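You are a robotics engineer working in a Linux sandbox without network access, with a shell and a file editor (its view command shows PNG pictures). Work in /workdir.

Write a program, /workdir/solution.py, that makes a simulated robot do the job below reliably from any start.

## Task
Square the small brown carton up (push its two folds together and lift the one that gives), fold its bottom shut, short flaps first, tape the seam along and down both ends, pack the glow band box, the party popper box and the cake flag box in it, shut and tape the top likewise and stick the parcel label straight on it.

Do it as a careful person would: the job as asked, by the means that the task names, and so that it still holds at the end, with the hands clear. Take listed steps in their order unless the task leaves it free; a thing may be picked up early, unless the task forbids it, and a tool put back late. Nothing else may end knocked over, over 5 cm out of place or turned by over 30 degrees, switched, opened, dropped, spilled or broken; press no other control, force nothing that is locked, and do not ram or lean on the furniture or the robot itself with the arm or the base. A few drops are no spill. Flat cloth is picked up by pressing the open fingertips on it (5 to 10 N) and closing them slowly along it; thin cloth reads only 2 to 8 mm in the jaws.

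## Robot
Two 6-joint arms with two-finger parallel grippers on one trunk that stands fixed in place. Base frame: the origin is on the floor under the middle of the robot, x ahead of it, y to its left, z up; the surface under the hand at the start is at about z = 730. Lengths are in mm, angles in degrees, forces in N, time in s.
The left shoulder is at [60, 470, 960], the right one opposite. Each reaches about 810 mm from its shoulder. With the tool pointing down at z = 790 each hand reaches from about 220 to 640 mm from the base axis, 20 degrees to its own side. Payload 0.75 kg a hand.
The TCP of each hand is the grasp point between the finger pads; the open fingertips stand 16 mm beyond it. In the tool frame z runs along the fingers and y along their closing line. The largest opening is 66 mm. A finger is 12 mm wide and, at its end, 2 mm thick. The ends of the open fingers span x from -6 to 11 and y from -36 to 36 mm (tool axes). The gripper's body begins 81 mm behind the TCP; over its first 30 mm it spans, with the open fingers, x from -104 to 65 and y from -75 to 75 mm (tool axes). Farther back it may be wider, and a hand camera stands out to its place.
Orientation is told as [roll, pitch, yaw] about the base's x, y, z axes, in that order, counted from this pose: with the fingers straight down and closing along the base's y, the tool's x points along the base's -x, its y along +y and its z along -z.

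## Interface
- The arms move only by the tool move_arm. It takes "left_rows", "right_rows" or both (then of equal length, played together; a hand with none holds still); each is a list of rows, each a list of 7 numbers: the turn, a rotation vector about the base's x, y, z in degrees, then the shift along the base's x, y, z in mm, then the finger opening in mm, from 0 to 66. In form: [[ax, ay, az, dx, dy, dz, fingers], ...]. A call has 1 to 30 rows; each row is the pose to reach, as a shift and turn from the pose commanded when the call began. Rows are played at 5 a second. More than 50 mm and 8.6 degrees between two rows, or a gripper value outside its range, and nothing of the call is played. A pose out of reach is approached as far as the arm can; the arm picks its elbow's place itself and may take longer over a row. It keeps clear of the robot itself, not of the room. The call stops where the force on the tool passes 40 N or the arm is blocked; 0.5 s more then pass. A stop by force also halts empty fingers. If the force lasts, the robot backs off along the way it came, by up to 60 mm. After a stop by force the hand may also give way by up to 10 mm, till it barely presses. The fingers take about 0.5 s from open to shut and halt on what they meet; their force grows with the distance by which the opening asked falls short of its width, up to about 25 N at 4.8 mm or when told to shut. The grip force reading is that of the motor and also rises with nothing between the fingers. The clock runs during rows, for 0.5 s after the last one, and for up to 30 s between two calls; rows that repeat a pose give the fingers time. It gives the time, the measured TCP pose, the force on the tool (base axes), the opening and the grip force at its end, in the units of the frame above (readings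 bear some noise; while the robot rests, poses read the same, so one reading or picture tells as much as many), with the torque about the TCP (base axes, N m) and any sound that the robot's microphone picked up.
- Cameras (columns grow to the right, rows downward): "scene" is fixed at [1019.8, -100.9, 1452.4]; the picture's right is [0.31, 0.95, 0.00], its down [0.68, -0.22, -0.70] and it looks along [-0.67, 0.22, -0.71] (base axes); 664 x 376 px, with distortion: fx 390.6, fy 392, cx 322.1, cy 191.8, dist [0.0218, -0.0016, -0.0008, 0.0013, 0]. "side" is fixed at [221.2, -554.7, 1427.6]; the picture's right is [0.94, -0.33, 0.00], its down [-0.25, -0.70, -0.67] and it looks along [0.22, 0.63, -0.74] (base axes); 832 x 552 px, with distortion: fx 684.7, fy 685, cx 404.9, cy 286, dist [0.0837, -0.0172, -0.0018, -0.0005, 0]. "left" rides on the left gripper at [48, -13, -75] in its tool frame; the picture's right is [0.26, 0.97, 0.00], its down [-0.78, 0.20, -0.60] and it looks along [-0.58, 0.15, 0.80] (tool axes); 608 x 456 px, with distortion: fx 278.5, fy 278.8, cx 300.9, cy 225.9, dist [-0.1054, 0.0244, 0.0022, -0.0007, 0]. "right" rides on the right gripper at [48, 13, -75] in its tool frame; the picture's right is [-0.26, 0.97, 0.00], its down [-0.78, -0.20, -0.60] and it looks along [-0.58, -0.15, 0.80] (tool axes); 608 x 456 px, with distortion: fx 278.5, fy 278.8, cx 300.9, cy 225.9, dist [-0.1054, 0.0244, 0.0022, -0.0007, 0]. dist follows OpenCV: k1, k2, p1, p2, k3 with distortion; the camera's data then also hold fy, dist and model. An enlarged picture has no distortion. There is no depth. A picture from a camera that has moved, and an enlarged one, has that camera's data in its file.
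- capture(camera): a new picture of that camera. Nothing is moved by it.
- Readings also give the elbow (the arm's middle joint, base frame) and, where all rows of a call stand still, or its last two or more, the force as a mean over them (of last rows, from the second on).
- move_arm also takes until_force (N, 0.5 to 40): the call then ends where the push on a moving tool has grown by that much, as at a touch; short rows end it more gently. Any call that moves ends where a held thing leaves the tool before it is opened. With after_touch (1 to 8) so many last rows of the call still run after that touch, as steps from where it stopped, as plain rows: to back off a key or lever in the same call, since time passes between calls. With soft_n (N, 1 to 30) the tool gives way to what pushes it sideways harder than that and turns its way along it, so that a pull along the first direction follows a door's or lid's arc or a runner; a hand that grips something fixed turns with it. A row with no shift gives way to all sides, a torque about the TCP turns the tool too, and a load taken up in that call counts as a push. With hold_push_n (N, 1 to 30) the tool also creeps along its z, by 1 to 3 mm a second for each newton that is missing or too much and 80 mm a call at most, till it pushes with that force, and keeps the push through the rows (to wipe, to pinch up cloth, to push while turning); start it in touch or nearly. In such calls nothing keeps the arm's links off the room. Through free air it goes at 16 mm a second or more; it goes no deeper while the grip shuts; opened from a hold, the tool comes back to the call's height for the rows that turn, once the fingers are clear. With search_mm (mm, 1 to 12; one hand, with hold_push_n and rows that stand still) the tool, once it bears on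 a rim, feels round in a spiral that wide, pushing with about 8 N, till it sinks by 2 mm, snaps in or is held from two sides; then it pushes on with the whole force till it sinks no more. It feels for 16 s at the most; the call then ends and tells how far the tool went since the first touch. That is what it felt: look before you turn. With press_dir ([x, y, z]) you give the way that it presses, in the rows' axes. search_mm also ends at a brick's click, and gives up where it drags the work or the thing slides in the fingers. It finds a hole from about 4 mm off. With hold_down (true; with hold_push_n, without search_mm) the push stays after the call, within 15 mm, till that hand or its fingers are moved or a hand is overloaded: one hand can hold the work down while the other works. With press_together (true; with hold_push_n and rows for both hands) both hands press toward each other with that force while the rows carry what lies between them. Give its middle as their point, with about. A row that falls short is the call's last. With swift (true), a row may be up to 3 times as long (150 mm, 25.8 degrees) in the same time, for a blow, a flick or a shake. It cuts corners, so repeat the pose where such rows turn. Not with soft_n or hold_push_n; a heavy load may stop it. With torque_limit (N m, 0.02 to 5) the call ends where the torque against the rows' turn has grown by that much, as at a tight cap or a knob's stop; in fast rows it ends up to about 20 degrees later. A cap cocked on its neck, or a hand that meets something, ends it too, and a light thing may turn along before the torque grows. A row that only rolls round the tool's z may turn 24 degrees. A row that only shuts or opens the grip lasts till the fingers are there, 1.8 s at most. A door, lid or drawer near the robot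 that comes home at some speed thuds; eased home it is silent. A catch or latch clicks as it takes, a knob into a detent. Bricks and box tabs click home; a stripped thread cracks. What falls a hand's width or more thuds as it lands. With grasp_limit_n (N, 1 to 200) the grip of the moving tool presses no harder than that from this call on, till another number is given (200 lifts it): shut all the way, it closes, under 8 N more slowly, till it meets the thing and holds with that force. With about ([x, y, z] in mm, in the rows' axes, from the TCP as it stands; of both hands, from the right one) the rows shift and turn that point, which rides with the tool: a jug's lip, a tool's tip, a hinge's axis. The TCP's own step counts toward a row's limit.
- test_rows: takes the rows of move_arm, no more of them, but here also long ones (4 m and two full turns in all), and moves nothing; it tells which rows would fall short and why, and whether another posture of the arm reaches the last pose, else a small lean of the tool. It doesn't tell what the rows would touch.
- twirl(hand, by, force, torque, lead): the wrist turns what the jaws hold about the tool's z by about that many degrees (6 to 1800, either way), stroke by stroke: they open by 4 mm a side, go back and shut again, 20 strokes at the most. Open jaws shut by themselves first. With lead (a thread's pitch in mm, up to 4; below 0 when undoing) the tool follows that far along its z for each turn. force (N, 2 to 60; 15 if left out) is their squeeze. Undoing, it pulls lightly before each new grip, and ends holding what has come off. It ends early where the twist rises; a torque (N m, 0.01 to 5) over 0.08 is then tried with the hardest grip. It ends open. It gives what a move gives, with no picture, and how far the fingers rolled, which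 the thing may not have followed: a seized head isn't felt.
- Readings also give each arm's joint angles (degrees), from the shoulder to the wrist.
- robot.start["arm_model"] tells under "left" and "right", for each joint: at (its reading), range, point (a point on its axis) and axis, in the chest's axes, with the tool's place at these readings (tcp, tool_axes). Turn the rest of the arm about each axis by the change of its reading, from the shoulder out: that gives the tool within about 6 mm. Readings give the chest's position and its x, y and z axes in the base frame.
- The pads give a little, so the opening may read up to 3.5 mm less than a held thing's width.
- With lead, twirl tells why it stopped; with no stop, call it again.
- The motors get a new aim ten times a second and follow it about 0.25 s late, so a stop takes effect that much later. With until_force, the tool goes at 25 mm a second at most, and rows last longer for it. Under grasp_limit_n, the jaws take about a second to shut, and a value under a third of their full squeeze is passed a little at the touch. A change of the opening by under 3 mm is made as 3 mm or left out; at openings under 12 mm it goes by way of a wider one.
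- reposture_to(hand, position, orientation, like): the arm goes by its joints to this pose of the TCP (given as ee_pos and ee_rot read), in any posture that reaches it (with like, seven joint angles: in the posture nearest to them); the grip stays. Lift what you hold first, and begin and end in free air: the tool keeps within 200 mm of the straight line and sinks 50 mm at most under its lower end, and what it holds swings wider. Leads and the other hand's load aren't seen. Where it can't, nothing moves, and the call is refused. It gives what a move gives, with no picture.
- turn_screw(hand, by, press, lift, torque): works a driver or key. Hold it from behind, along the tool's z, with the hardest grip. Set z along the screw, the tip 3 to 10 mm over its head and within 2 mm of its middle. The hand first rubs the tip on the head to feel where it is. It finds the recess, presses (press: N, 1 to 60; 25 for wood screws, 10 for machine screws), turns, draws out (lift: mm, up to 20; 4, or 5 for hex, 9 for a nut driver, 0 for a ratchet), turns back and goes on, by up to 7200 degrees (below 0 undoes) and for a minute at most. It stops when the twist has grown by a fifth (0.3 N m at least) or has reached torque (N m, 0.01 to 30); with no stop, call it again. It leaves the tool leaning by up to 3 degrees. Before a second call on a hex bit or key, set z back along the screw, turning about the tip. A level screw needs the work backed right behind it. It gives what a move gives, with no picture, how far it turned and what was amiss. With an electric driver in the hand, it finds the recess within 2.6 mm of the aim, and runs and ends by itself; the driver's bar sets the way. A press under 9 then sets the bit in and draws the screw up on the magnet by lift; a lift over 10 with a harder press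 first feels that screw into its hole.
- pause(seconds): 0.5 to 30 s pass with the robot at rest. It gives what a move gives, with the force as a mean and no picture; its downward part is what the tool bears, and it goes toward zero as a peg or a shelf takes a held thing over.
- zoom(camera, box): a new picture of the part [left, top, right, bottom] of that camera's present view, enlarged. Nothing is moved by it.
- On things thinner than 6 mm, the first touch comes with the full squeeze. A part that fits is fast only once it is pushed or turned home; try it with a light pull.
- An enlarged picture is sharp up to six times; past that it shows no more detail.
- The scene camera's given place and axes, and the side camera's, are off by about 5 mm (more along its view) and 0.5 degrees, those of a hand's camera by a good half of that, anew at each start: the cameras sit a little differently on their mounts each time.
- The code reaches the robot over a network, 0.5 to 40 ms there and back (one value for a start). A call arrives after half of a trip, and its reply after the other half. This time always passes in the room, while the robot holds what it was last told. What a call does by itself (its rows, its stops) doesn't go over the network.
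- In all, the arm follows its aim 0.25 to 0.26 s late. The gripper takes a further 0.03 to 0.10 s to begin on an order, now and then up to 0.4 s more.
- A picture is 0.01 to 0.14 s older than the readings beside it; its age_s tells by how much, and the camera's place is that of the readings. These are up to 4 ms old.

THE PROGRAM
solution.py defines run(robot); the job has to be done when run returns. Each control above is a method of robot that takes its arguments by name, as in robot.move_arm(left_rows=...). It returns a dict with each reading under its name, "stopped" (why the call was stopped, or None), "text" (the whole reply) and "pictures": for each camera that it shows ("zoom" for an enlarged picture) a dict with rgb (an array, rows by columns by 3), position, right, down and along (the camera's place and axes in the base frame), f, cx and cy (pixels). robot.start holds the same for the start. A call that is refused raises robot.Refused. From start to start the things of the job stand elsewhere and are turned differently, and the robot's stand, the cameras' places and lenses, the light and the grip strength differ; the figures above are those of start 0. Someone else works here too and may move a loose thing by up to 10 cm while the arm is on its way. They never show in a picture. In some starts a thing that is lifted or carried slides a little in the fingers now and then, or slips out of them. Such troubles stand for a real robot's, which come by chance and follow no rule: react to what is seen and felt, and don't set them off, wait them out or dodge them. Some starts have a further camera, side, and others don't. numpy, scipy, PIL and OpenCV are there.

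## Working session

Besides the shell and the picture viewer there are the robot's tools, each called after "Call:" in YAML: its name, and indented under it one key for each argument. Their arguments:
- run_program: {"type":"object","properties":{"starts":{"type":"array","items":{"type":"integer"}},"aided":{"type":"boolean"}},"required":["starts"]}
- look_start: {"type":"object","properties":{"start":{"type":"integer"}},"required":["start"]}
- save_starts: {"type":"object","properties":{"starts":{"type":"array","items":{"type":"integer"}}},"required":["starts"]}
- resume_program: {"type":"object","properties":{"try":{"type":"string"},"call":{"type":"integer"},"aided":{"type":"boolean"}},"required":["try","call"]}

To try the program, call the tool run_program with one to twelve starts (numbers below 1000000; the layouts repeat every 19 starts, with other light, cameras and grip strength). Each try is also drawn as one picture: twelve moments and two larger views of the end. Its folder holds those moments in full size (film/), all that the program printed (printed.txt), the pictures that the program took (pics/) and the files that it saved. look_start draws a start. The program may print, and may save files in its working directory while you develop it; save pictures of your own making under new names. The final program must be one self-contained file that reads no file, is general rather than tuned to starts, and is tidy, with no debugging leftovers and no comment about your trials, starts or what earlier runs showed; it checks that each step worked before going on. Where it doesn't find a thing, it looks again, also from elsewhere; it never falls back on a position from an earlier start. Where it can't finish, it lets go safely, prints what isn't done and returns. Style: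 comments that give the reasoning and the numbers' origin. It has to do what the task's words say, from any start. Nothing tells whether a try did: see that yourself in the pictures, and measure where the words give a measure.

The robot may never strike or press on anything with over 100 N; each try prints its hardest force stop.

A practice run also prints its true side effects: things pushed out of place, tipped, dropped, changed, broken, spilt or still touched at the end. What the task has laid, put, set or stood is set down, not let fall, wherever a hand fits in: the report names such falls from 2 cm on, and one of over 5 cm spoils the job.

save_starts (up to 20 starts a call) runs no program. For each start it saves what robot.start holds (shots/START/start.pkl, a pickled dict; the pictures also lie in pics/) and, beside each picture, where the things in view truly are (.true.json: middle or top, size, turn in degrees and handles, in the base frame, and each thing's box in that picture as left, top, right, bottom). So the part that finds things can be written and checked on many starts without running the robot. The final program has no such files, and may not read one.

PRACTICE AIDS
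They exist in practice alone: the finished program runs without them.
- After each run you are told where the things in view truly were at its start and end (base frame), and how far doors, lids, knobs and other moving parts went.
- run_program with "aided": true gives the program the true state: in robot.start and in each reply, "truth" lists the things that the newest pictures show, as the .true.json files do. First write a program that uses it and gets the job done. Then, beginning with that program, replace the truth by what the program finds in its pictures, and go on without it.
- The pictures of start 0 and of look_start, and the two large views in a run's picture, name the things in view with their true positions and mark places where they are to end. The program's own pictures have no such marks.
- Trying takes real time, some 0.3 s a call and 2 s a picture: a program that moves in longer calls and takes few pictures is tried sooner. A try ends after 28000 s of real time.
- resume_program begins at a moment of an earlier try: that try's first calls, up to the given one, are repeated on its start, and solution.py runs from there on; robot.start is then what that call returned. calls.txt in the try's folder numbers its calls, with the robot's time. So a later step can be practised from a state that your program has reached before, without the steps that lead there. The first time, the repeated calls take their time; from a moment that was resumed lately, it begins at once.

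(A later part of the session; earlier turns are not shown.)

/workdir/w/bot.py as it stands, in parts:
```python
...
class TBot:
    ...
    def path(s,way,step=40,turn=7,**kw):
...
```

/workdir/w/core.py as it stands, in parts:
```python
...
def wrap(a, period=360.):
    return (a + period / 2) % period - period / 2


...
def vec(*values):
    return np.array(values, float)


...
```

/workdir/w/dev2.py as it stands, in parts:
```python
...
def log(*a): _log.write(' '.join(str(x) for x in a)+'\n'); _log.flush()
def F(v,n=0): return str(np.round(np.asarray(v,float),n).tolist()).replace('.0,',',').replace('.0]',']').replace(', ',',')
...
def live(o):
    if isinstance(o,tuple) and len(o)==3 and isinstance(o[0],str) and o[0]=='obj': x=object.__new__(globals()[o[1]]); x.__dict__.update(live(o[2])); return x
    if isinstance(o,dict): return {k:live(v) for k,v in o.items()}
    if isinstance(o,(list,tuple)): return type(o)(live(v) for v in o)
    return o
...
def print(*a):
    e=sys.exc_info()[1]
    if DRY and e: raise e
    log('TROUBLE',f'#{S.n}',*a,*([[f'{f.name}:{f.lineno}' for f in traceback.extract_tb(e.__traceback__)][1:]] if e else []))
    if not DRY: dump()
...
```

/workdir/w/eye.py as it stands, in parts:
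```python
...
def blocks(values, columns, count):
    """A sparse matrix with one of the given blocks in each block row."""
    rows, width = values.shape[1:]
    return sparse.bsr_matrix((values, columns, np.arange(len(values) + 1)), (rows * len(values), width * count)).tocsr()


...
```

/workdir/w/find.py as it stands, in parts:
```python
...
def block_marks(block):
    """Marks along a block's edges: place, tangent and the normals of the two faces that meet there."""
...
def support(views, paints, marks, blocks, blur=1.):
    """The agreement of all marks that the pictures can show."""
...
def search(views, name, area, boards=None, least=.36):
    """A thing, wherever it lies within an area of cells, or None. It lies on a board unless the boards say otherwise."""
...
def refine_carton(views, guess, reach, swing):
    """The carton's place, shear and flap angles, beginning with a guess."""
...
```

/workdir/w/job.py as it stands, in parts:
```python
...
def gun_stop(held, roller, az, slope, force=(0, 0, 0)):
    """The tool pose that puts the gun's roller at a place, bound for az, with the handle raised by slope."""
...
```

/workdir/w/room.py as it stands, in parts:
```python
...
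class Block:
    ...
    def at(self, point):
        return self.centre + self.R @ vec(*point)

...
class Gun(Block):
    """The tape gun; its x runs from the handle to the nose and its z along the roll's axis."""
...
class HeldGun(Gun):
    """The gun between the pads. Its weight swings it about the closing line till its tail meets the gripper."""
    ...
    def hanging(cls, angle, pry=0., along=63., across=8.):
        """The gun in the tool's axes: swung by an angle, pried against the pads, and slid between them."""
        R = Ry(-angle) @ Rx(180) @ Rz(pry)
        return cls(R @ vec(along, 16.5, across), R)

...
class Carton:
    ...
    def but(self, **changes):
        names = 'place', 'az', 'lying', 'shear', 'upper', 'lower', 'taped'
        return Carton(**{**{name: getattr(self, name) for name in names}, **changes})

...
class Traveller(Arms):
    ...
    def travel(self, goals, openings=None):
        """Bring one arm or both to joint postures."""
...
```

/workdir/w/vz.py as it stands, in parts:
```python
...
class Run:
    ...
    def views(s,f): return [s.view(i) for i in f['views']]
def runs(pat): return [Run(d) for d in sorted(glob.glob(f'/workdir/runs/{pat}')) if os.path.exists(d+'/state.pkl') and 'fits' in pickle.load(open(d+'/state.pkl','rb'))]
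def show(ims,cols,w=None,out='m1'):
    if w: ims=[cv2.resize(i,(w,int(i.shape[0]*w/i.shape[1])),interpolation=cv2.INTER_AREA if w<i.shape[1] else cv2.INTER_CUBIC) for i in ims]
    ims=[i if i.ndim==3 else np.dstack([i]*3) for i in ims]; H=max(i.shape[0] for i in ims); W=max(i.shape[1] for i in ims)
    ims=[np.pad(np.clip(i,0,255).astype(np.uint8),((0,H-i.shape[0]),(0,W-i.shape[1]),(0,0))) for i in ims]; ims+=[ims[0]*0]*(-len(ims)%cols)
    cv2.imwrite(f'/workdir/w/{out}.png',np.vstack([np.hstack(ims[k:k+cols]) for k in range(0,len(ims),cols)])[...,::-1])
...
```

```bash
cd /workdir
cut -c1-170 runs/089_start28/log.txt | sed -n 1,40p; grep -E "roll:" runs/089_start28/trace.txt | cut -c1-200; for s in 22 24 30 31; do grep -E "roll:" runs/089_start$s/trace.txt | sed -n 2,3p| cut -c1-200; done
```

```text
== 0 looking round at call 0, 0s
   height error 6.5
   glow b:[-3,-1] party :[2,-7] cake f:[1,-8] tape g:[-5,-1] label :[4,-6] order :[4,-7] tape g:[-2,-2] carton:[-1,-4]
== 1 squaring the carton at call 45, 195s
#49 carton v28 [396.9,13.6] az 91.9 sh 2 [0,0,0,0] r0.48 | true [397.9,15.1] az 93.0 sh 2 [0,0,0,0] 
#59 carton v32 [405,36.3] az 74.1 sh 2 [0,0,0,0] r0.51 | true [405.6,39.6] az 75.0 sh 2 [0,0,0,0] 
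#69 carton v36 [400.9,42.8] az 70.5 sh 2 [0,0,0,0] r0.54 | true [400.6,46.1] az 71.0 sh 2 [0,0,0,0] 
#89 carton v40 [382.4,4.4] az 70.9 sh 84 [0,0,0,0] r0.52 | true [383.2,6] az 71.0 sh 84 [0,0,0,0] 
== 2 standing it bottom up at call 89, 285s
#95 stays carton False true off 2 r0.33
#102 carton v44 [382.6,4.7] az 70.9 sh 83 [0,0,0,0] r0.52 | true [383.2,6] az 71.0 sh 84 [0,0,0,0] 
#120 carton v46 None  | true [367.8,-11.4] az 82.0 sh 84 [0,0,0,0] 3s
#124 carton v48 None  | true [367.8,-11.4] az 82.0 sh 84 [0,0,0,0] 5s
#128 carton v50 None  | true [367.8,-11.4] az 82.0 sh 84 [0,0,0,0] 7s
#128 carton v50 [365.6,-13.9] az 81.7 sh 84 [0,0,0,0] r0.47 | true [367.8,-11.4] az 82.0 sh 84 [0,0,0,0] 
#128 carton v50 None  | true [367.8,-11.4] az 82.0 sh 84 [0,0,0,0] 6s
TROUBLE #128 Trouble with standing it bottom up: the carton has not turned ['stand_up:1624', 'roll:1612', 'see_turned:1618']
#132 carton v52 [367.1,-12.6] az 82.3 sh 84 [0,0,0,0] r0.51 | true [367.8,-11.4] az 82.0 sh 84 [0,0,0,0] 
#138 stays carton False true off 1 r0.32
#145 carton v56 [366.4,-13.1] az 82.1 sh 84 [0,0,0,0] r0.50 | true [367.8,-11.4] az 82.0 sh 84 [0,0,0,0] 
#163 carton v58 None  | true [381,-13.4] az 83.0 sh 84 [0,0,0,0] 2s
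#167 carton v60 None  | true [381,-13.4] az 83.0 sh 84 [0,0,0,0] 4s
#171 carton v62 None  | true [381,-13.4] az 83.0 sh 84 [0,0,0,0] 6s
#171 carton v62 [379.1,-16.4] az 82.7 sh 83 [0,0,0,0] r0.45 | true [381,-13.4] az 83.0 sh 84 [0,0,0,0] 
#171 carton v62 None  | true [381,-13.4] az 83.0 sh 84 [0,0,0,0] 7s
TROUBLE #171 Trouble with standing it bottom up: the carton has not turned ['stand_up:1624', 'roll:1612', 'see_turned:1618']
#175 carton v64 [379.9,-16.3] az 83.0 sh 84 [0,0,0,0] r0.48 | true [381,-13.4] az 83.0 sh 84 [0,0,0,0] 
#195 carton v68 None  | true [344.4,-7.5] az 86.0 sh 84 [0,0,0,0] 28s
#107 roll:1606 l p=[420,147,842] e=[0.6,1.9,-0.4] F=[-6,4,5] w=49.9 r p=[325,-130,844] e=[0.7,-0.8,1.4] F=[-2,-4,6] w=49.9 
#110 roll:1608 l p=[411,128,843] e=[-3.7,-2.7,1.1] F=[6,11,2] w=49.9 r p=[330,-114,844] e=[1.1,1.1,2.1] F=[-7,-16,7] w=50.2 
#111 roll:1609 l p=[386,119,886] e=[-3.3,-4,3.8] F=[-4,10,3] w=50.2 r p=[350,-133,885] e=[1.2,0.9,2.4] F=[-7,-12,4] w=49.9 
#112 roll:1610 l p=[390,138,867] e=[-1.9,-0.4,-0.7] F=[7,-4,-7] w=49.9 r p=[346,-149,866] e=[0.1,-0.4,-1.3] F=[7,5,-8] w=49.9 
#113 roll:1611 l p=[393,166,977] e=[-3.3,-1.9,0.2] F=[0,-2,-6] w=49.9 r p=[342,-179,978] e=[1,-0.2,0.5] F=[-0,-0,-6] w=49.9 
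#150 roll:1606 l p=[378,134,842] e=[2.2,1.3,0] F=[-5,2,6] w=49.9 r p=[336,-154,842] e=[-0.2,0.6,0.2] F=[-5,-4,6] w=49.9 
#153 roll:1608 l p=[368,115,843] e=[-5.4,-3.3,0.6] F=[-2,10,4] w=49.9 r p=[339,-139,844] e=[0.2,1.5,2.2] F=[-5,-10,5] w=50.2 
#154 roll:1609 l p=[384,119,884] e=[-5.3,-4.4,2.3] F=[-6,8,3] w=49.9 r p=[348,-133,884] e=[-0,0.5,1.4] F=[-6,-7,5] w=49.9 
#155 roll:1610 l p=[390,138,865] e=[-1.3,0.1,-2] F=[8,-4,-7] w=49.9 r p=[346,-151,867] e=[-0.2,-1.9,-0.3] F=[6,5,-7] w=49.9 
#156 roll:1611 l p=[393,169,975] e=[-3,0.9,-2] F=[-0,-2,-5] w=49.9 r p=[340,-181,975] e=[-1.6,-2.7,-1.9] F=[-2,0,-7] w=49.9 
#182 roll:1606 l p=[389,131,844] e=[2.6,1.9,1.5] F=[-4,4,6] w=49.9 r p=[352,-160,843] e=[1,-0.7,1.1] F=[-4,-4,6] w=49.9 
#185 roll:1608 l p=[379,111,841] e=[-6.2,-2.8,-1.1] F=[-6,11,8] w=49.9 r p=[352,-142,845] e=[-1.3,2.2,2.6] F=[-6,-13,8] w=50.2 
#186 roll:1609 l p=[385,120,888] e=[-3.8,-3.5,5.8] F=[-6,10,8] w=49.4 r p=[350,-133,888] e=[1.5,0.6,5.6] F=[-6,-11,8] w=49.7 
#187 roll:1610 l p=[388,137,863] e=[-3.5,-0.7,-4] F=[8,-3,-8] w=49.9 r p=[343,-149,866] e=[-3.3,-0.6,-0.8] F=[6,3,-8] w=49.9 
#188 roll:1611 l p=[393,167,975] e=[-3.6,-0.4,-1.8] F=[-0,-2,-6] w=49.9 r p=[339,-179,976] e=[-1.9,-1.1,-0.8] F=[-1,-0,-6] w=49.9 
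#91 roll:1608 l p=[384,103,843] e=[-0.6,-0.9,0.7] F=[-10,18,8] w=50.0 r p=[449,-147,842] e=[-1.5,0.6,-0.5] F=[-2,-14,5] w=50.2 
#92 roll:1609 l p=[386,122,881] e=[-2.8,-1.6,-1.5] F=[-6,14,4] w=50.0 r p=[348,-134,883] e=[-0.8,-0.2,0.4] F=[-7,-14,6] w=50.0 
#89 roll:1608 l p=[431,115,842] e=[-3.1,-2.4,-0.8] F=[-7,14,5] w=49.9 r p=[447,-141,844] e=[1.5,1.7,1.7] F=[-8,-14,6] w=50.2 
#90 roll:1609 l p=[386,122,882] e=[-3.6,-1.7,-0.3] F=[-7,11,3] w=49.9 r p=[350,-133,884] e=[1.8,1.1,2.1] F=[-7,-11,5] w=49.9 
#102 roll:1608 l p=[385,76,843] e=[-0.1,0.4,0.7] F=[-8,21,8] w=50.0 r p=[382,-187,844] e=[2.4,-2,1] F=[-5,-18,7] w=50.0 
#103 roll:1609 l p=[390,125,881] e=[0.7,1.6,-0.9] F=[-7,16,3] w=50.0 r p=[349,-135,883] e=[0.9,-0.9,0.5] F=[-7,-17,4] w=50.0 
#89 roll:1608 l p=[362,134,845] e=[-1.7,-2,2.5] F=[-9,13,7] w=50.0 r p=[390,-121,843] e=[-1.3,2.1,0.6] F=[-5,-13,5] w=50.0 
#90 roll:1609 l p=[387,120,885] e=[-2.6,-3.3,2.6] F=[-7,11,3] w=50.0 r p=[349,-133,884] e=[0.7,0.5,1.4] F=[-6,-9,4] w=50.0 
```

```bash
cd /workdir; ls runs/089_start28/pics | sed -n 40,50p; cat w/mont.py; ls runs/089_start28/film; sed -n 1,30p w/vz.py
```

```text
032_right.png
034_left.json
034_left.png
035_right.json
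035_right.png
038_left.json
038_left.png
039_right.json
039_right.png
041_left.json
041_left.png
import sys, cv2, numpy as np
def mont(ims, cols, w=None):
    ims=[cv2.imread(i) if isinstance(i,str) else i for i in ims]
    if w is None: w=ims[0].shape[1]
    ims=[cv2.resize(i,(w,int(i.shape[0]*w/i.shape[1])),interpolation=cv2.INTER_AREA if w<i.shape[1] else cv2.INTER_CUBIC) for i in ims]
    h=max(i.shape[0] for i in ims)
    rows=(len(ims)+cols-1)//cols
    out=np.zeros((rows*h,cols*w,3),np.uint8)
    for k,i in enumerate(ims):
        r,c=divmod(k,cols); out[r*h:r*h+i.shape[0],c*w:c*w+w]=i
    return out
if __name__=='__main__':
    out,cols,w=sys.argv[1],int(sys.argv[2]),int(sys.argv[3])
    cv2.imwrite(out,mont(sys.argv[4:],cols,w))
00_0s.png
01_22s.png
02_43s.png
03_96s.png
04_115s.png
05_138s.png
06_165s.png
07_195s.png
08_242s.png
09_290s.png
10_350s.png
11_401s.png
"""offline vision tools"""
import pickle,glob,time,sys,os
for f in('core','room','eye','find','job'):
    if os.path.exists(f'/workdir/w/{f}.py'): exec(compile(open(f'/workdir/w/{f}.py').read(),f+'.py','exec'))
_s=open('/workdir/w/dev2.py').read(); exec(_s[_s.index('def F('):_s.index('class Spy')]); exec(_s[_s.index('def live('):_s.index('REAL=')])
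np.set_printoptions(precision=2,suppress=True,linewidth=170)
class Run:
    def __init__(s,d):
        s.d=d if os.path.exists(d) else glob.glob(f'/workdir/runs/{d}')[0]; D=pickle.load(open(s.d+'/state.pkl','rb')); s.D=D; s.name=os.path.basename(s.d)
        s.fits=live(D['fits']); s.shots={x['index']:x for x in live(D['shots'])}
        s.pics=[p for p in sorted(glob.glob(s.d+'/pics/*.png'),key=lambda p:int(os.path.basename(p).split('_')[0])) ][-len(s.shots):]
    def view(s,i):
        v=object.__new__(View); v.__dict__.update(s.shots[i]); v.free=cv2.imdecode(v.free,0); v.rgb=cv2.imread(s.pics[i-1])[...,::-1].copy()
        assert v.name in s.pics[i-1]
        if v.state["step"]==0 and i<=26 and 1 in s.D["states"]:
            E=s.D['states'][1][2]['offset']; o=OTHER[v.name]; q=v.readings[o]+E[o]
            v.hide(arm_balls(o,q,66)); v.hide(np.c_[np.linspace(shoulder(o),links(o,q)[0],9),np.full(9,45)])
        return v
    def views(s,f): return [s.view(i) for i in f['views']]
def runs(pat): return [Run(d) for d in sorted(glob.glob(f'/workdir/runs/{pat}')) if os.path.exists(d+'/state.pkl') and 'fits' in pickle.load(open(d+'/state.pkl','rb'))]
def show(ims,cols,w=None,out='m1'):
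    if w: ims=[cv2.resize(i,(w,int(i.shape[0]*w/i.shape[1])),interpolation=cv2.INTER_AREA if w<i.shape[1] else cv2.INTER_CUBIC) for i in ims]
    ims=[i if i.ndim==3 else np.dstack([i]*3) for i in ims]; H=max(i.shape[0] for i in ims); W=max(i.shape[1] for i in ims)
    ims=[np.pad(np.clip(i,0,255).astype(np.uint8),((0,H-i.shape[0]),(0,W-i.shape[1]),(0,0))) for i in ims]; ims+=[ims[0]*0]*(-len(ims)%cols)
    cv2.imwrite(f'/workdir/w/{out}.png',np.vstack([np.hstack(ims[k:k+cols]) for k in range(0,len(ims),cols)])[...,::-1])
def draw(v,thing,col=(0,255,0),im=None,k=2):
    im=cv2.resize(v.rgb,None,fx=k,fy=k,interpolation=cv2.INTER_CUBIC) if im is None else im
    if thing is not None:
        for p in v.project(in_sight(v,*outline(thing))[:,0]): cv2.circle(im,np.int32(np.round((p+.5)*k-.5)),1,col,-1)
    return im
```

```bash
cd /workdir; python3 - <<'E'
exec(open('w/vz.py').read())
for n in ('089_start28','089_start31','089_start24'):
    r=Run(n); st=live(r.D['states'][2][2]); print(n,F(st['offset']['left'],1),F(st['offset']['right'],1),F(st['friction']['left'],2),F(st['friction']['right'],2),F(st['STAND'],1),F(st['sag']['left'],2))
r=Run('089_start28')
pics=sorted(glob.glob(r.d+'/pics/*.png'),key=lambda p:int(os.path.basename(p).split('_')[0]))
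print([os.path.basename(p) for p in pics[38:54]])
ims=[cv2.imread(p)[...,::-1] for p in (r.d+'/film/08_242s.png',r.d+'/film/09_290s.png',r.d+'/film/10_350s.png',r.d+'/film/11_401s.png')]
show(ims,2,600)
E
```

```text
089_start28 [-0.9,-0.7,-0.1,4.5,-0.7,-2.7] [-1.6,-0.8,-0.3,3.5,2.3,-0.7] [0.4,1.11,0.51,0.89,0.94,0.4] [1.11,1.04,1.03,0.4,0.76,0.66] [0,0,-6.5] [0.11,0.17,-0.13,-0.22,0.06,-0.08]
089_start31 [0.1,-0.2,0.3,1,-1.9,-0.2] [-1.2,-0.1,-0.1,2.8,0.4,2.1] [0.4,1,1.27,0.95,0.57,0.4] [0.94,1.05,0.72,0.4,0.4,0.94] [0,0,-1.2] [-0.13,0.34,-0.18,0.02,0.02,-0.24]
089_start24 [-0.6,-0.3,-0.1,2.3,2.4,-4.4] [0,0.2,-0.2,0.1,2.5,-1.6] [0.72,1.15,0.67,0.4,1.27,0.4] [0.41,1.07,0.89,0.58,0.83,0.4] [0,0,-1.5] [-0.02,0.11,0.22,0.05,-0.22,-0.2]
['081_left.png', '082_right.png', '084_left.png', '085_right.png', '106_left.png', '107_right.png', '113_left.png', '114_right.png', '121_left.png', '122_right.png', '142_left.png', '143_right.png', '146_left.png', '147_right.png', '151_left.png', '152_right.png']
```

View /workdir/w/m1.png

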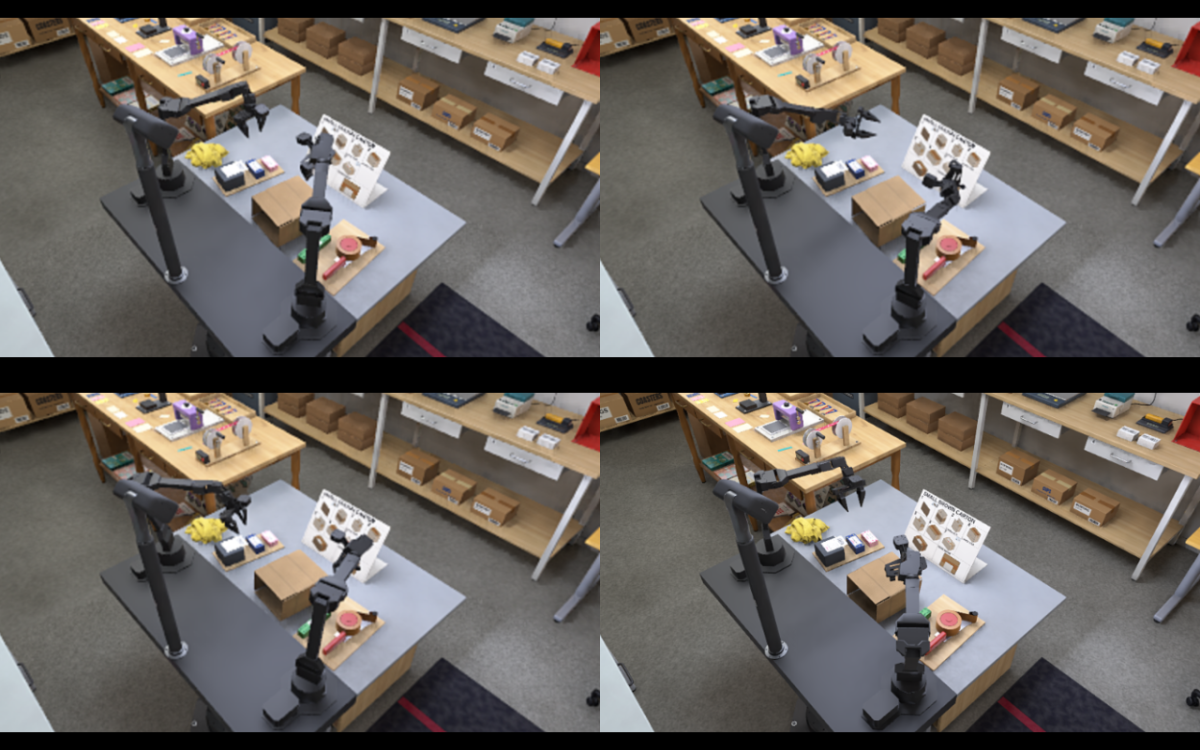

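```bash
cd /workdir; for s in 23 24; do grep -B3 -A4 "short flap" runs/089_start$s/log.txt | cut -c1-190; done; for s in 23 30 32; do echo "--- $s"; grep -E "^==.*tap|   tape|TROUBLE.*tap|held_gun|_gun v" runs/089_start$s/log.txt | cut -c1-150; done
```

```text
#111 carton v44 [334.4,2] az 83.1 sh 87 [3,0,0,-3] r0.50 | true [337.6,0.6] az 83.0 sh 87 [-0,0,0,0] 
== 3 folding the short bottom flaps at call 111, 322s
#123 carton v48 [334.3,2.8] az 83.9 sh 87 [70,0,15,-3] r0.51 | true [335.7,2.3] az 83.0 sh 87 [70,-1,66,-1] 
TROUBLE #123 Trouble with folding the short bottom flaps: a short flap has not stayed down ['fold_short:1705']
#127 carton v50 [334.2,2.2] az 83.8 sh 87 [70,0,17,-3] r0.51 | true [335.7,2.3] az 83.0 sh 87 [70,-1,66,-1] 
#139 carton v54 [332.8,3.2] az 83.7 sh 87 [72,-2,70,-3] r0.52 | true [335.7,1.3] az 83.0 sh 87 [72,-1,70,-1] 
== 4 shutting the bottom at call 139, 367s
#155 carton v58 [353.9,-0.2] az 83.7 sh 87 [88,-2,86,62] r0.52 | true [356.7,-1.7] az 83.0 sh 87 [89,-1,86,61] 
#99 carton v40 [333.8,0.5] az 80.7 sh 89 [2,2,0,-2] r0.49 | true [342.8,1] az 81.0 sh 90 [-0,0,-0,0] 
== 3 folding the short bottom flaps at call 99, 307s
#111 carton v44 [332.8,1.4] az 81.2 sh 88 [67,0,19,-3] r0.49 | true [340.6,0.8] az 81.0 sh 89 [67,0,66,0] 
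TROUBLE #111 Trouble with folding the short bottom flaps: a short flap has not stayed down ['fold_short:1705']
#115 carton v46 [332.5,1.1] az 81.1 sh 88 [67,0,19,-3] r0.48 | true [340.6,0.8] az 81.0 sh 89 [67,0,66,0] 
#127 carton v50 [332.3,1.3] az 81.8 sh 87 [72,0,70,-3] r0.50 | true [340.6,1.7] az 82.0 sh 88 [72,0,69,0] 
== 4 shutting the bottom at call 127, 352s
#143 carton v54 [364.7,-2.9] az 82.2 sh 87 [88,0,86,55] r0.51 | true [372.5,-4] az 82.0 sh 87 [89,0,85,53] 
--- 23
== 5 taping the bottom at call 173, 433s
#193 held_gun v64 [50.7,-16.5,43.2] hang 48.0 pry -0.0 r0.59 | true [51.3,-17.3,41.1] hang 48.0 pry -0.3 2s
#220 held_gun v66 [56.8,-9.9,29.1] hang 33.9 pry -6.0 r0.41 | true [59.6,-10.3,27.5] hang 32.9 pry -6.9 4s
   tape ......#######..
TROUBLE #239 Trouble with taping the bottom: the tape has not stuck all the way ['tape_half:1849']
#267 held_gun v77 [47.6,-16.9,40.6] hang 49.0 pry 0.4 r0.68 | true [47.7,-18.1,41] hang 48.8 pry -0.2 4s
   tape ......#########
== 7 taping the rest of the bottom at call 331, 1439s
#355 held_gun v98 [49.4,-16.5,44.9] hang 50.9 pry -0.0 r0.66 | true [50.6,-19.4,45.1] hang 50.5 pry -0.9 3s
   tape ###############
== 15 taping the top at call 558, 2527s
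#599 held_gun v157 [50.8,-15.7,39.1] hang 47.0 pry -0.8 r0.67 | true [51.7,-16.7,40.6] hang 47.2 pry -1.5 3s
   tape #.....#########
== 17 taping the rest of the top at call 667, 3313s
#691 held_gun v178 [49.1,-16.5,44.6] hang 47.8 pry -0.0 r0.63 | true [51.4,-17.9,42.5] hang 48.9 pry -0.5 3s
   tape ###############
--- 30
== 5 taping the bottom at call 158, 413s
#175 held_gun v56 [51.4,-14.5,36.7] hang 43.5 pry -1.9 r0.51 | true [55.2,-15.3,35.9] hang 45.8 pry -2.7 3s
#203 held_gun v58 [56.3,-12.3,19.7] hang 27.8 pry -4.1 r0.47 | true [62.8,-11.7,17.1] hang 26.4 pry -4.0 2s
   tape ......######...
TROUBLE #221 Trouble with taping the bottom: the tape has not stuck all the way ['tape_half:1849']
#246 held_gun v69 [50.4,-17.3,41.8] hang 48.0 pry 0.8 r0.65 | true [54.7,-16.8,39.9] hang 48.5 pry 0.3 3s
   tape ......#########
== 7 taping the rest of the bottom at call 310, 1349s
#331 held_gun v90 [50.9,-17.3,38.5] hang 47.5 pry 0.8 r0.66 | true [55.8,-16.8,39.2] hang 48.3 pry -0.3 4s
   tape ###############
== 15 taping the top at call 532, 2340s
#548 held_gun v139 [48.5,-16.5,43] hang 50.6 pry -0.0 r0.59 | true [54,-17,44.2] hang 50.3 pry -0.6 3s
   tape #.....#########
== 17 taping the rest of the top at call 614, 3086s
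#635 held_gun v160 [48.2,-17.4,45] hang 47.0 pry 0.8 r0.63 | true [55.4,-16.3,40.8] hang 48.8 pry -0.2 3s
   tape ###############
--- 32
== 5 taping the bottom at call 160, 441s
#180 held_gun v56 [48.4,-16.1,42.8] hang 54.0 pry -0.4 r0.57 | true [49.8,-17.5,48.3] hang 52.7 pry -0.7 2s
   tape ......#########
== 7 taping the rest of the bottom at call 244, 1204s
#268 held_gun v77 [48.9,-16.9,38.1] hang 48.6 pry 0.4 r0.70 | true [50.4,-18.6,40.4] hang 49.1 pry -0.4 3s
#282 held_gun v79 [53,-13.5,40] hang 45.5 pry -2.6 r0.62 | true [54.9,-13.8,37.1] hang 45.5 pry -3.5 4s
#301 held_gun v81 [58.3,-10.8,33.9] hang 35.5 pry -4.9 r0.45 | true [60,-11.5,27.1] hang 35.2 pry -6.0 4s
   tape #########..####
TROUBLE #320 Trouble with taping the rest of the bottom: the tape has not stuck all the way ['tape_half:1849']
#348 held_gun v92 [51.6,-16.1,37] hang 47.6 pry -0.4 r0.61 | true [54.1,-17.8,40.1] hang 47.9 pry -1.0 4s
#376 held_gun v94 None  | true [61.9,-10.5,23.2] hang 30.5 pry -6.3 3s
   tape ###############
== 15 taping the top at call 574, 3039s
#594 held_gun v145 [50.9,-16.5,46.5] hang 52.0 pry -0.0 r0.60 | true [53.2,-18.1,47.1] hang 52.5 pry -0.4 3s
   tape ......#########
== 17 taping the rest of the top at call 661, 3353s
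#685 held_gun v166 [48.9,-16.5,45.3] hang 51.0 pry -0.0 r0.62 | true [52.3,-17.6,45.5] hang 51.4 pry -0.6 3s
   tape ###############
```

```bash
cd /workdir; cat > w/t30.py <<'E'
exec(open('w/vz.py').read())
# merit curves of the right/left short flap after folding
for r in runs('08[59]_*'):
    for f in r.fits:
        if f['kind']=='fit_carton' and f['step'] in(3,13) and f['guess'].upper[0]==62 and f['true'] is not None:
            vs=r.views(f); c=refine_carton(vs,f['guess'],45,12); t=f['true']
            out=[]
            for k in (0,2):
                ms=[]
                for a in range(0,100,5):
                    o=c.but(upper=np.where(np.arange(4)==k,a,np.where(np.arange(4)==2-k,t.upper[2-k],c.upper))); b=o.blocks()
                    s=support(vs,CARD,block_marks(b[3*k+1]),b,1.5); ms.append((s-.25).sum())
                ms=np.array(ms); out.append(f"k{k} true {t.upper[k]:.0f} got {c.upper[k]:.0f} low {ms[:9].max():.0f}@{5*ms[:9].argmax()} high {ms[9:].max():.0f}@{45+5*ms[9:].argmax()}")
            print(r.name,f['step'],*out,sep=' | ')
E
python3 w/t30.py; for x in "23 194 219" "30 176 202" "32 269 301"; do set -- $x; echo "-- $1"; awk -v a=$2 -v b=$3 '{k=substr($1,2)+0; if(k>=a && k<=b) print}' runs/089_start$1/trace.txt | grep strip | sed 's/l p=.* r p=/r p=/; s/rip/r/g; s/ r r/rr/g' | cut -c1-130; done
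```

```text
085_start19 | 3 | k0 true 68 got 67 low -5@25 high 31@65 | k2 true 67 got 17 low 24@15 high 23@70
085_start19 | 13 | k0 true 64 got 63 low 0@30 high 29@65 | k2 true 64 got 65 low 9@15 high 21@65
085_start20 | 3 | k0 true 69 got 70 low -5@5 high 39@70 | k2 true 65 got 67 low 30@15 high 27@65
085_start21 | 3 | k0 true 70 got 70 low 0@5 high 41@70 | k2 true 67 got 68 low 32@15 high 35@70
085_start21 | 13 | k0 true 64 got 65 low 5@15 high 39@65 | k2 true 62 got 65 low 14@15 high 25@65
085_start24 | 3 | k0 true 69 got 68 low 3@25 high 29@70 | k2 true 66 got 67 low 6@5 high 18@65
085_start25 | 3 | k0 true 71 got 70 low -6@25 high 33@70 | k2 true 68 got 67 low 2@25 high 12@70
085_start25 | 13 | k0 true 66 got 65 low -1@30 high 32@65 | k2 true 61 got 62 low 3@30 high 14@60
085_start29 | 3 | k0 true 68 got 68 low 2@5 high 36@70 | k2 true 66 got 67 low 26@15 high 29@65
085_start35 | 3 | k0 true 66 got 67 low 0@25 high 33@65 | k2 true 65 got 67 low 10@5 high 21@65
085_start35 | 13 | k0 true 63 got 65 low 4@30 high 32@65 | k2 true 63 got 65 low 8@15 high 20@65
089_start22 | 3 | k0 true 70 got 70 low 0@25 high 39@70 | k2 true 65 got 65 low 15@15 high 28@65
089_start22 | 13 | k0 true 60 got 57 low 10@40 high 31@55 | k2 true 56 got 55 low 15@40 high 21@55
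089_start23 | 3 | k0 true 70 got 70 low -0@25 high 43@70 | k2 true 66 got 15 low 34@15 high 24@65
089_start23 | 3 | k0 true 72 got 72 low -4@20 high 33@70 | k2 true 70 got 70 low 28@10 high 32@70
089_start23 | 13 | k0 true 45 got 45 low 14@40 high 38@45 | k2 true 65 got 65 low 11@15 high 19@65
089_start24 | 3 | k0 true 67 got 67 low -1@30 high 30@65 | k2 true 66 got 19 low 22@15 high 20@65
089_start24 | 3 | k0 true 72 got 72 low -6@25 high 29@70 | k2 true 69 got 70 low 24@15 high 25@70
089_start24 | 13 | k0 true 63 got 63 low -4@30 high 31@65 | k2 true 65 got 67 low 12@0 high 16@65
-- 23
#194 str:1871 r p=[327,-174,1032] e=[-0.6,0.1,-2.6] F=[-9,-4,-3] w=21.8 
#197 str:1874 r p=[326,-173,986] e=[-0.9,1,0.7] F=[-4,-1,6] w=23.7 r
#198 str:1875 r p=[318,-292,985] e=[0.4,0.5,0.4] F=[9,2,-3] w=23.7rrrr
#199 str:1877 r p=[315,-331,990] e=[0.5,-0.5,0.4] F=[1,1,-2] w=21.8 
#200 str:1880 r p=[304,-338,950] e=[0.7,-0.9,0.4] F=[2,0,0] w=21.8 
#201 str:1883 r p=[305,-323,950] e=[0.7,1,0.6] F=[-8,-7,-1] w=21.8 r
#202 str:1883 r p=[306,-322,950] e=[1.1,1.3,0.4] F=[-7,-8,1] w=22.2 
#203 str:1883 r p=[306,-320,950] e=[1,0.9,0.3] F=[-6,-8,-0] w=22.6 
#204 str:1889 r p=[307,-316,906] e=[2.4,3.2,1.2] F=[-4,-5,0] w=23.0 
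#205 str:1891 r p=[305,-329,904] e=[0.8,0.7,-0.1] F=[4,2,-4] w=23.0 
#206 str:1880 r p=[291,-332,950] e=[1.5,-0.3,1] F=[8,1,-10] w=23.0 
#207 str:1883 r p=[293,-316,952] e=[2,2.7,2.7] F=[-6,-4,-5] w=23.0 
#208 str:1883 r p=[293,-314,951] e=[1.7,0.7,2] F=[-4,-8,-2] w=23.1 
#209 str:1889 r p=[293,-313,906] e=[1.4,0.6,1.9] F=[-8,-11,3] w=23.1 
#210 str:1891 r p=[292,-323,905] e=[1.5,0.6,0.4] F=[3,1,-4] w=23.1 
#211 str:1880 r p=[319,-329,950] e=[0.4,0.1,0.4] F=[1,0,-12] w=23.1 
#212 str:1883 r p=[321,-315,951] e=[1.4,0.3,1.9] F=[-5,-8,-3] w=23.1 
#213 str:1889 r p=[321,-312,906] e=[1.5,2.8,1.4] F=[-8,-4,2] w=23.3 
#214 str:1891 r p=[319,-324,904] e=[0.5,0.7,-0.2] F=[1,1,-4] w=23.3 
#215 str:1894 r p=[303,-419,959] e=[0.9,0.2,0.8] F=[-0,1,-10] w=23.3 snap
#216 str:1895 r p=[305,-378,1049] e=[-0.7,0.5,1] F=[-0,-0,-10] w=23.3 
-- 30
#176 str:1871 r p=[327,-175,1033] e=[-1.8,-1.1,-1.4] F=[-9,-4,-3] w=22.3 
#179 str:1874 r p=[329,-174,985] e=[0.5,0.4,1.3] F=[-0,-1,5] w=23.2 r
#180 str:1875 r p=[317,-291,984] e=[2.8,0.9,-0.2] F=[9,3,-2] w=23.2rrrr
#181 str:1877 r p=[311,-330,989] e=[1.9,0.2,-0.1] F=[1,1,-0] w=21.7 
#182 str:1880 r p=[301,-337,950] e=[2.4,-0.2,0.5] F=[1,1,0] w=21.7 
#183 str:1883 r p=[302,-323,950] e=[1.7,1.1,0.8] F=[-8,-6,0] w=21.7 
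#184 str:1883 r p=[302,-322,949] e=[1.9,-0,0.4] F=[-8,-7,1] w=21.8 
#185 str:1889 r p=[304,-318,905] e=[3.2,2.3,1.3] F=[-7,-5,1] w=22.3 
#186 str:1891 r p=[302,-330,903] e=[2.9,0.5,-0.9] F=[5,1,-7] w=22.3 
#187 str:1880 r p=[288,-333,947] e=[2.6,-1.1,-2.2] F=[7,0,-11] w=22.3 
#188 str:1883 r p=[289,-316,949] e=[2.6,2.6,0.3] F=[-5,-4,-1] w=22.3 
#189 str:1883 r p=[289,-315,949] e=[1.9,0.8,0.2] F=[-8,-7,-0] w=22.3 
#190 str:1883 r p=[290,-313,950] e=[2.1,0.9,0.5] F=[-7,-8,-0] w=22.5 
#191 str:1883 r p=[289,-312,950] e=[1.7,-0,0.6] F=[-7,-9,-0] w=22.5 
#192 str:1889 r p=[290,-310,906] e=[2.1,1.4,2.2] F=[-9,-7,2] w=22.5 
#193 str:1891 r p=[289,-321,904] e=[2.5,1,-0.6] F=[5,2,-9] w=22.5 
#194 str:1880 r p=[316,-328,947] e=[1.9,-0.2,-2.4] F=[-1,0,-10] w=22.5 
#195 str:1883 r p=[317,-315,949] e=[1.7,0.6,-0.5] F=[-5,-8,-0] w=22.5 
#196 str:1889 r p=[318,-310,906] e=[2.8,3.3,2] F=[-7,-3,2] w=22.5 
#197 str:1891 r p=[317,-324,904] e=[2.2,-0.2,-0.6] F=[6,0,-9] w=22.5 snap
#198 str:1894 r p=[301,-418,956] e=[2.1,-0.2,-1.5] F=[-0,1,-10] w=22.5 
#199 str:1895 r p=[305,-379,1045] e=[1,-0.7,-1.9] F=[0,-1,-10] w=22.5 
-- 32
#269 str:1871 r p=[324,-169,1034] e=[0.4,-0.1,-0.2] F=[-8,-4,-4] w=21.8 
#270 str:1874 r p=[322,-168,985] e=[-1.5,1.5,1.7] F=[1,-1,7] w=24.1 r
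#271 str:1875 r p=[311,-286,983] e=[-0.1,1.5,-0.4] F=[8,2,-2] w=24.2 snap
#272 str:1877 r p=[308,-325,987] e=[0.1,1.1,-1.7] F=[0,1,-1] w=22.0 r
#273 str:1880 r p=[297,-332,948] e=[0.4,0.1,-0.8] F=[1,0,0] w=22.0 
#274 str:1883 r p=[300,-318,949] e=[2,1.4,-0.4] F=[-6,-6,-0] w=22.2 r
#275 str:1889 r p=[301,-318,905] e=[2.6,2.1,0.6] F=[-7,-4,2] w=22.3 r
#276 str:1891 r p=[298,-329,903] e=[0.7,1.2,-1.2] F=[3,1,-4] w=22.3 
#277 str:1894 r p=[298,-425,955] e=[1.8,0.6,-2.1] F=[-0,2,-10] w=22.3 snap
#278 str:1895 r p=[301,-386,1046] e=[0.3,-0.1,-1] F=[0,1,-10] w=22.3 
#283 str:1871 r p=[324,-174,1034] e=[-0.9,-0.6,-0.9] F=[-8,-4,-3] w=22.3 
#286 str:1874 r p=[324,-174,986] e=[-0.9,-0.1,1.2] F=[1,-0,7] w=23.5 r
#287 str:1875 r p=[314,-292,984] e=[1.6,-0.2,-0.3] F=[8,2,-2] w=23.6 r snap
#288 str:1877 r p=[311,-332,991] e=[2.1,-1.5,1.1] F=[0,2,-1] w=21.9 r
#289 str:1880 r p=[300,-338,951] e=[1.7,-1.1,1.8] F=[2,0,0] w=21.9 
#290 str:1883 r p=[304,-321,952] e=[4.5,2.5,3] F=[-8,-3,-0] w=21.9 
#291 str:1883 r p=[304,-319,952] e=[4.4,1.1,2.8] F=[-7,-6,-1] w=22.2 
#292 str:1883 r p=[304,-318,952] e=[4.1,0.9,2.2] F=[-5,-6,0] w=22.4 
#293 str:1883 r p=[304,-317,952] e=[4.2,0.3,2.5] F=[-8,-6,-0] w=22.6 
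#294 str:1889 r p=[304,-315,908] e=[4.1,1.4,3.4] F=[-7,-5,1] w=22.7 
#295 str:1891 r p=[302,-326,905] e=[3.1,-0.2,0.8] F=[3,0,-5] w=22.7 
#296 str:1894 r p=[302,-423,958] e=[3.5,-1.2,-0.2] F=[0,1,-10] w=22.7 snap
#297 str:1895 r p=[304,-385,1047] e=[1.4,-3.4,-0.7] F=[1,-0,-10] w=22.7 Traceback (most recent call last):
  File "/workdir/w/t30.py", line 6, in <module>
    vs=r.views(f); c=refine_carton(vs,f['guess'],45,12); t=f['true']
  File "<string>", line 19, in views
  File "<string>", line 14, in view
AssertionError
```

```bash
cd /workdir; cat > w/t31.py <<'E'
exec(open('w/vz.py').read())
import re
h=HeldGun.hanging(48.5); p,R=gun_stop(h,vec(350,-125,900),270,5)['right'][:2]
print('tool z',R[:,2],'roller move for hang -10:',R@(HeldGun.hanging(38.5).at(Gun.ROLLER)-h.at(Gun.ROLLER)),'roller from tcp',R@h.at(Gun.ROLLER))
for d in sorted(glob.glob('/workdir/runs/08[5-9]_*')):
    if not os.path.exists(d+'/trace.txt'): continue
    tr=[(int(l.split()[0][1:]),l) for l in open(d+'/trace.txt') if ' strip:' in l]
    L=open(d+'/log.txt').read().split('\n'); c=None
    for i,l in enumerate(L):
        m=re.match(r'#\d+ carton v\d+ \[(.*?)\] az (\S+) sh (\S+) .*true \[(.*?)\] az (\S+) sh (\S+)',l)
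        if m: c=m.groups()
        if l.startswith('=='): step=l.split()[1]
        m=re.match(r'#(\d+) held_gun v\d+ \[.*?\] hang (\S+) pry (\S+) .*true \[.*?\] hang (\S+)',l)
        if m and float(m[2])>42 and c:
            n=int(m[1]); rows=[]
            for k,t in tr:
                if k>n and (not rows and k<n+5 or rows and k<rows[-1][0]+4): rows.append((k,t))
            if not rows: continue
            press=[t for k,t in rows if ' l p=' in t]; dn=[t for k,t in rows]
            ys=[float(re.search(r' r p=\[\S+?,(\S+?),',t)[1]) for t in dn]; zs=[float(re.search(r' r p=\[\S+?,\S+?,(\S+?)\]',t)[1]) for t in dn]
            rips=[t.count('rip') for t in dn]; j=next((j for j in range(4,len(dn)) if zs[j]<zs[j-1]-42),None)
            if j is None: continue
            az,sh,taz,tsh=float(c[1]),float(c[2]),wrap(float(c[4])-90,180)+90,float(c[5]); sq=min(az+sh-90,95)
            print(d[-11:],step.rjust(2),f"az {az%180:5.1f} sh {sh:.0f} true {taz:.0f}/{tsh:.0f} hang {m[2]} true {m[4]} gun-wall {sq-(taz+tsh-90):+.1f} presses {sum(1 for t in dn[:j] if ' l p=' in t)} dy {ys[j]-ys[j-1]:+.0f} rips top {rips[2]+rips[1]} wall {rips[j]}")
E
python3 w/t31.py | cut -c1-130
```

```text
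tool z [-0.66  0.75 -0.07] roller move for hang -10: [35.39 -4.48  0.39] roller from tcp [  8.   200.76 -51.69]
085_start24  7 az  85.7 sh 87 true 86/88 hang 47.5 true 48.9 gun-wall -1.3 presses 1 dy +0 rips top 7 wall 1
089_start22  5 az  83.3 sh 88 true 83/88 hang 51.8 true 51.7 gun-wall +0.3 presses 1 dy +1 rips top 7 wall 3
089_start22  7 az  84.5 sh 88 true 84/88 hang 51.2 true 51.2 gun-wall +13.0 presses 1 dy +0 rips top 7 wall 3
089_start22 15 az  82.5 sh 90 true 82/92 hang 56.2 true 56.1 gun-wall -1.5 presses 5 dy +0 rips top 7 wall 1
089_start22 17 az  83.2 sh 90 true 82/92 hang 48.2 true 47.9 gun-wall +11.0 presses 1 dy +2 rips top 7 wall 3
089_start23  5 az  85.2 sh 88 true 85/88 hang 48.0 true 48.0 gun-wall +0.2 presses 3 dy +4 rips top 7 wall 1
089_start23  5 az  85.7 sh 88 true 85/88 hang 49.0 true 48.8 gun-wall +0.7 presses 1 dy +2 rips top 7 wall 2
089_start23  7 az  84.2 sh 88 true 84/88 hang 50.9 true 50.5 gun-wall +13.0 presses 1 dy +2 rips top 6 wall 2
089_start23 15 az  84.2 sh 90 true 83/93 hang 47.0 true 47.2 gun-wall -1.8 presses 4 dy +4 rips top 7 wall 2
089_start23 17 az  83.2 sh 90 true 82/93 hang 47.8 true 48.9 gun-wall +10.0 presses 1 dy +5 rips top 7 wall 3
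089_start24  5 az  83.5 sh 88 true 83/88 hang 53.0 true 53.1 gun-wall +0.5 presses 1 dy +0 rips top 7 wall 3
089_start24  7 az  83.4 sh 88 true 83/88 hang 50.5 true 50.5 gun-wall +14.0 presses 1 dy +0 rips top 6 wall 2
089_start24 15 az  81.8 sh 90 true 82/93 hang 50.5 true 51.2 gun-wall -3.2 presses 1 dy +0 rips top 6 wall 4
089_start24 17 az  83.4 sh 90 true 83/93 hang 52.5 true 52.7 gun-wall +9.0 presses 2 dy -1 rips top 7 wall 4
089_start26  5 az  84.2 sh 88 true 84/88 hang 47.5 true 48.1 gun-wall +0.2 presses 1 dy +2 rips top 7 wall 1
089_start26  7 az  83.8 sh 87 true 83/88 hang 52.9 true 52.7 gun-wall +14.0 presses 2 dy +2 rips top 6 wall 2
089_start26 15 az  82.6 sh 90 true 82/92 hang 50.6 true 50.1 gun-wall -1.4 presses 1 dy +1 rips top 6 wall 3
089_start27  5 az  83.6 sh 88 true 84/88 hang 50.8 true 51.6 gun-wall -0.4 presses 1 dy +0 rips top 7 wall 3
089_start27  7 az  84.2 sh 88 true 85/88 hang 48.0 true 48.5 gun-wall +12.0 presses 1 dy +1 rips top 6 wall 3
089_start30  5 az  82.9 sh 88 true 83/88 hang 43.5 true 45.8 gun-wall -0.1 presses 2 dy +4 rips top 7 wall 1
089_start30  5 az  83.5 sh 88 true 84/88 hang 48.0 true 48.5 gun-wall -0.5 presses 2 dy +1 rips top 6 wall 3
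089_start30  7 az  84.8 sh 88 true 85/88 hang 47.5 true 48.3 gun-wall +12.0 presses 1 dy +2 rips top 6 wall 2
089_start30 15 az  84.1 sh 90 true 84/92 hang 50.6 true 50.3 gun-wall -1.9 presses 2 dy +0 rips top 6 wall 4
089_start30 17 az  84.0 sh 90 true 84/92 hang 47.0 true 48.8 gun-wall +9.0 presses 1 dy +1 rips top 7 wall 3
089_start31  5 az  85.8 sh 89 true 86/88 hang 49.6 true 50.0 gun-wall +0.8 presses 1 dy +1 rips top 7 wall 2
089_start31  7 az  84.4 sh 87 true 84/87 hang 47.5 true 49.0 gun-wall +14.0 presses 2 dy +1 rips top 7 wall 3
089_start31 17 az  84.2 sh 90 true 84/93 hang 53.5 true 54.4 gun-wall +8.0 presses 1 dy +2 rips top 7 wall 4
089_start32  5 az  81.8 sh 88 true 82/88 hang 54.0 true 52.7 gun-wall -0.2 presses 1 dy +1 rips top 7 wall 2
089_start32  7 az  84.3 sh 88 true 85/88 hang 48.6 true 49.1 gun-wall +12.0 presses 1 dy +0 rips top 3 wall 2
089_start32  7 az  84.3 sh 88 true 85/88 hang 45.5 true 45.5 gun-wall +12.0 presses 4 dy +2 rips top 4 wall 1
089_start32  7 az  84.5 sh 88 true 85/88 hang 47.6 true 47.9 gun-wall -0.5 presses 4 dy +1 rips top 6 wall 1
089_start32 15 az  82.1 sh 90 true 82/92 hang 52.0 true 52.5 gun-wall -1.9 presses 3 dy +2 rips top 6 wall 2
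089_start32 17 az  83.6 sh 90 true 83/92 hang 51.0 true 51.4 gun-wall +10.0 presses 1 dy +0 rips top 7 wall 4
089_start33  5 az  83.6 sh 88 true 83/88 hang 50.0 true 50.9 gun-wall +0.6 presses 1 dy +2 rips top 7 wall 3
089_start33  7 az  84.6 sh 88 true 84/88 hang 51.0 true 51.7 gun-wall +13.0 presses 1 dy +2 rips top 7 wall 3
089_start33 15 az  82.7 sh 90 true 82/92 hang 49.0 true 49.2 gun-wall -1.3 presses 2 dy +0 rips top 6 wall 3
089_start33 17 az  82.9 sh 90 true 82/92 hang 51.5 true 52.1 gun-wall +11.0 presses 1 dy +0 rips top 7 wall 3
```

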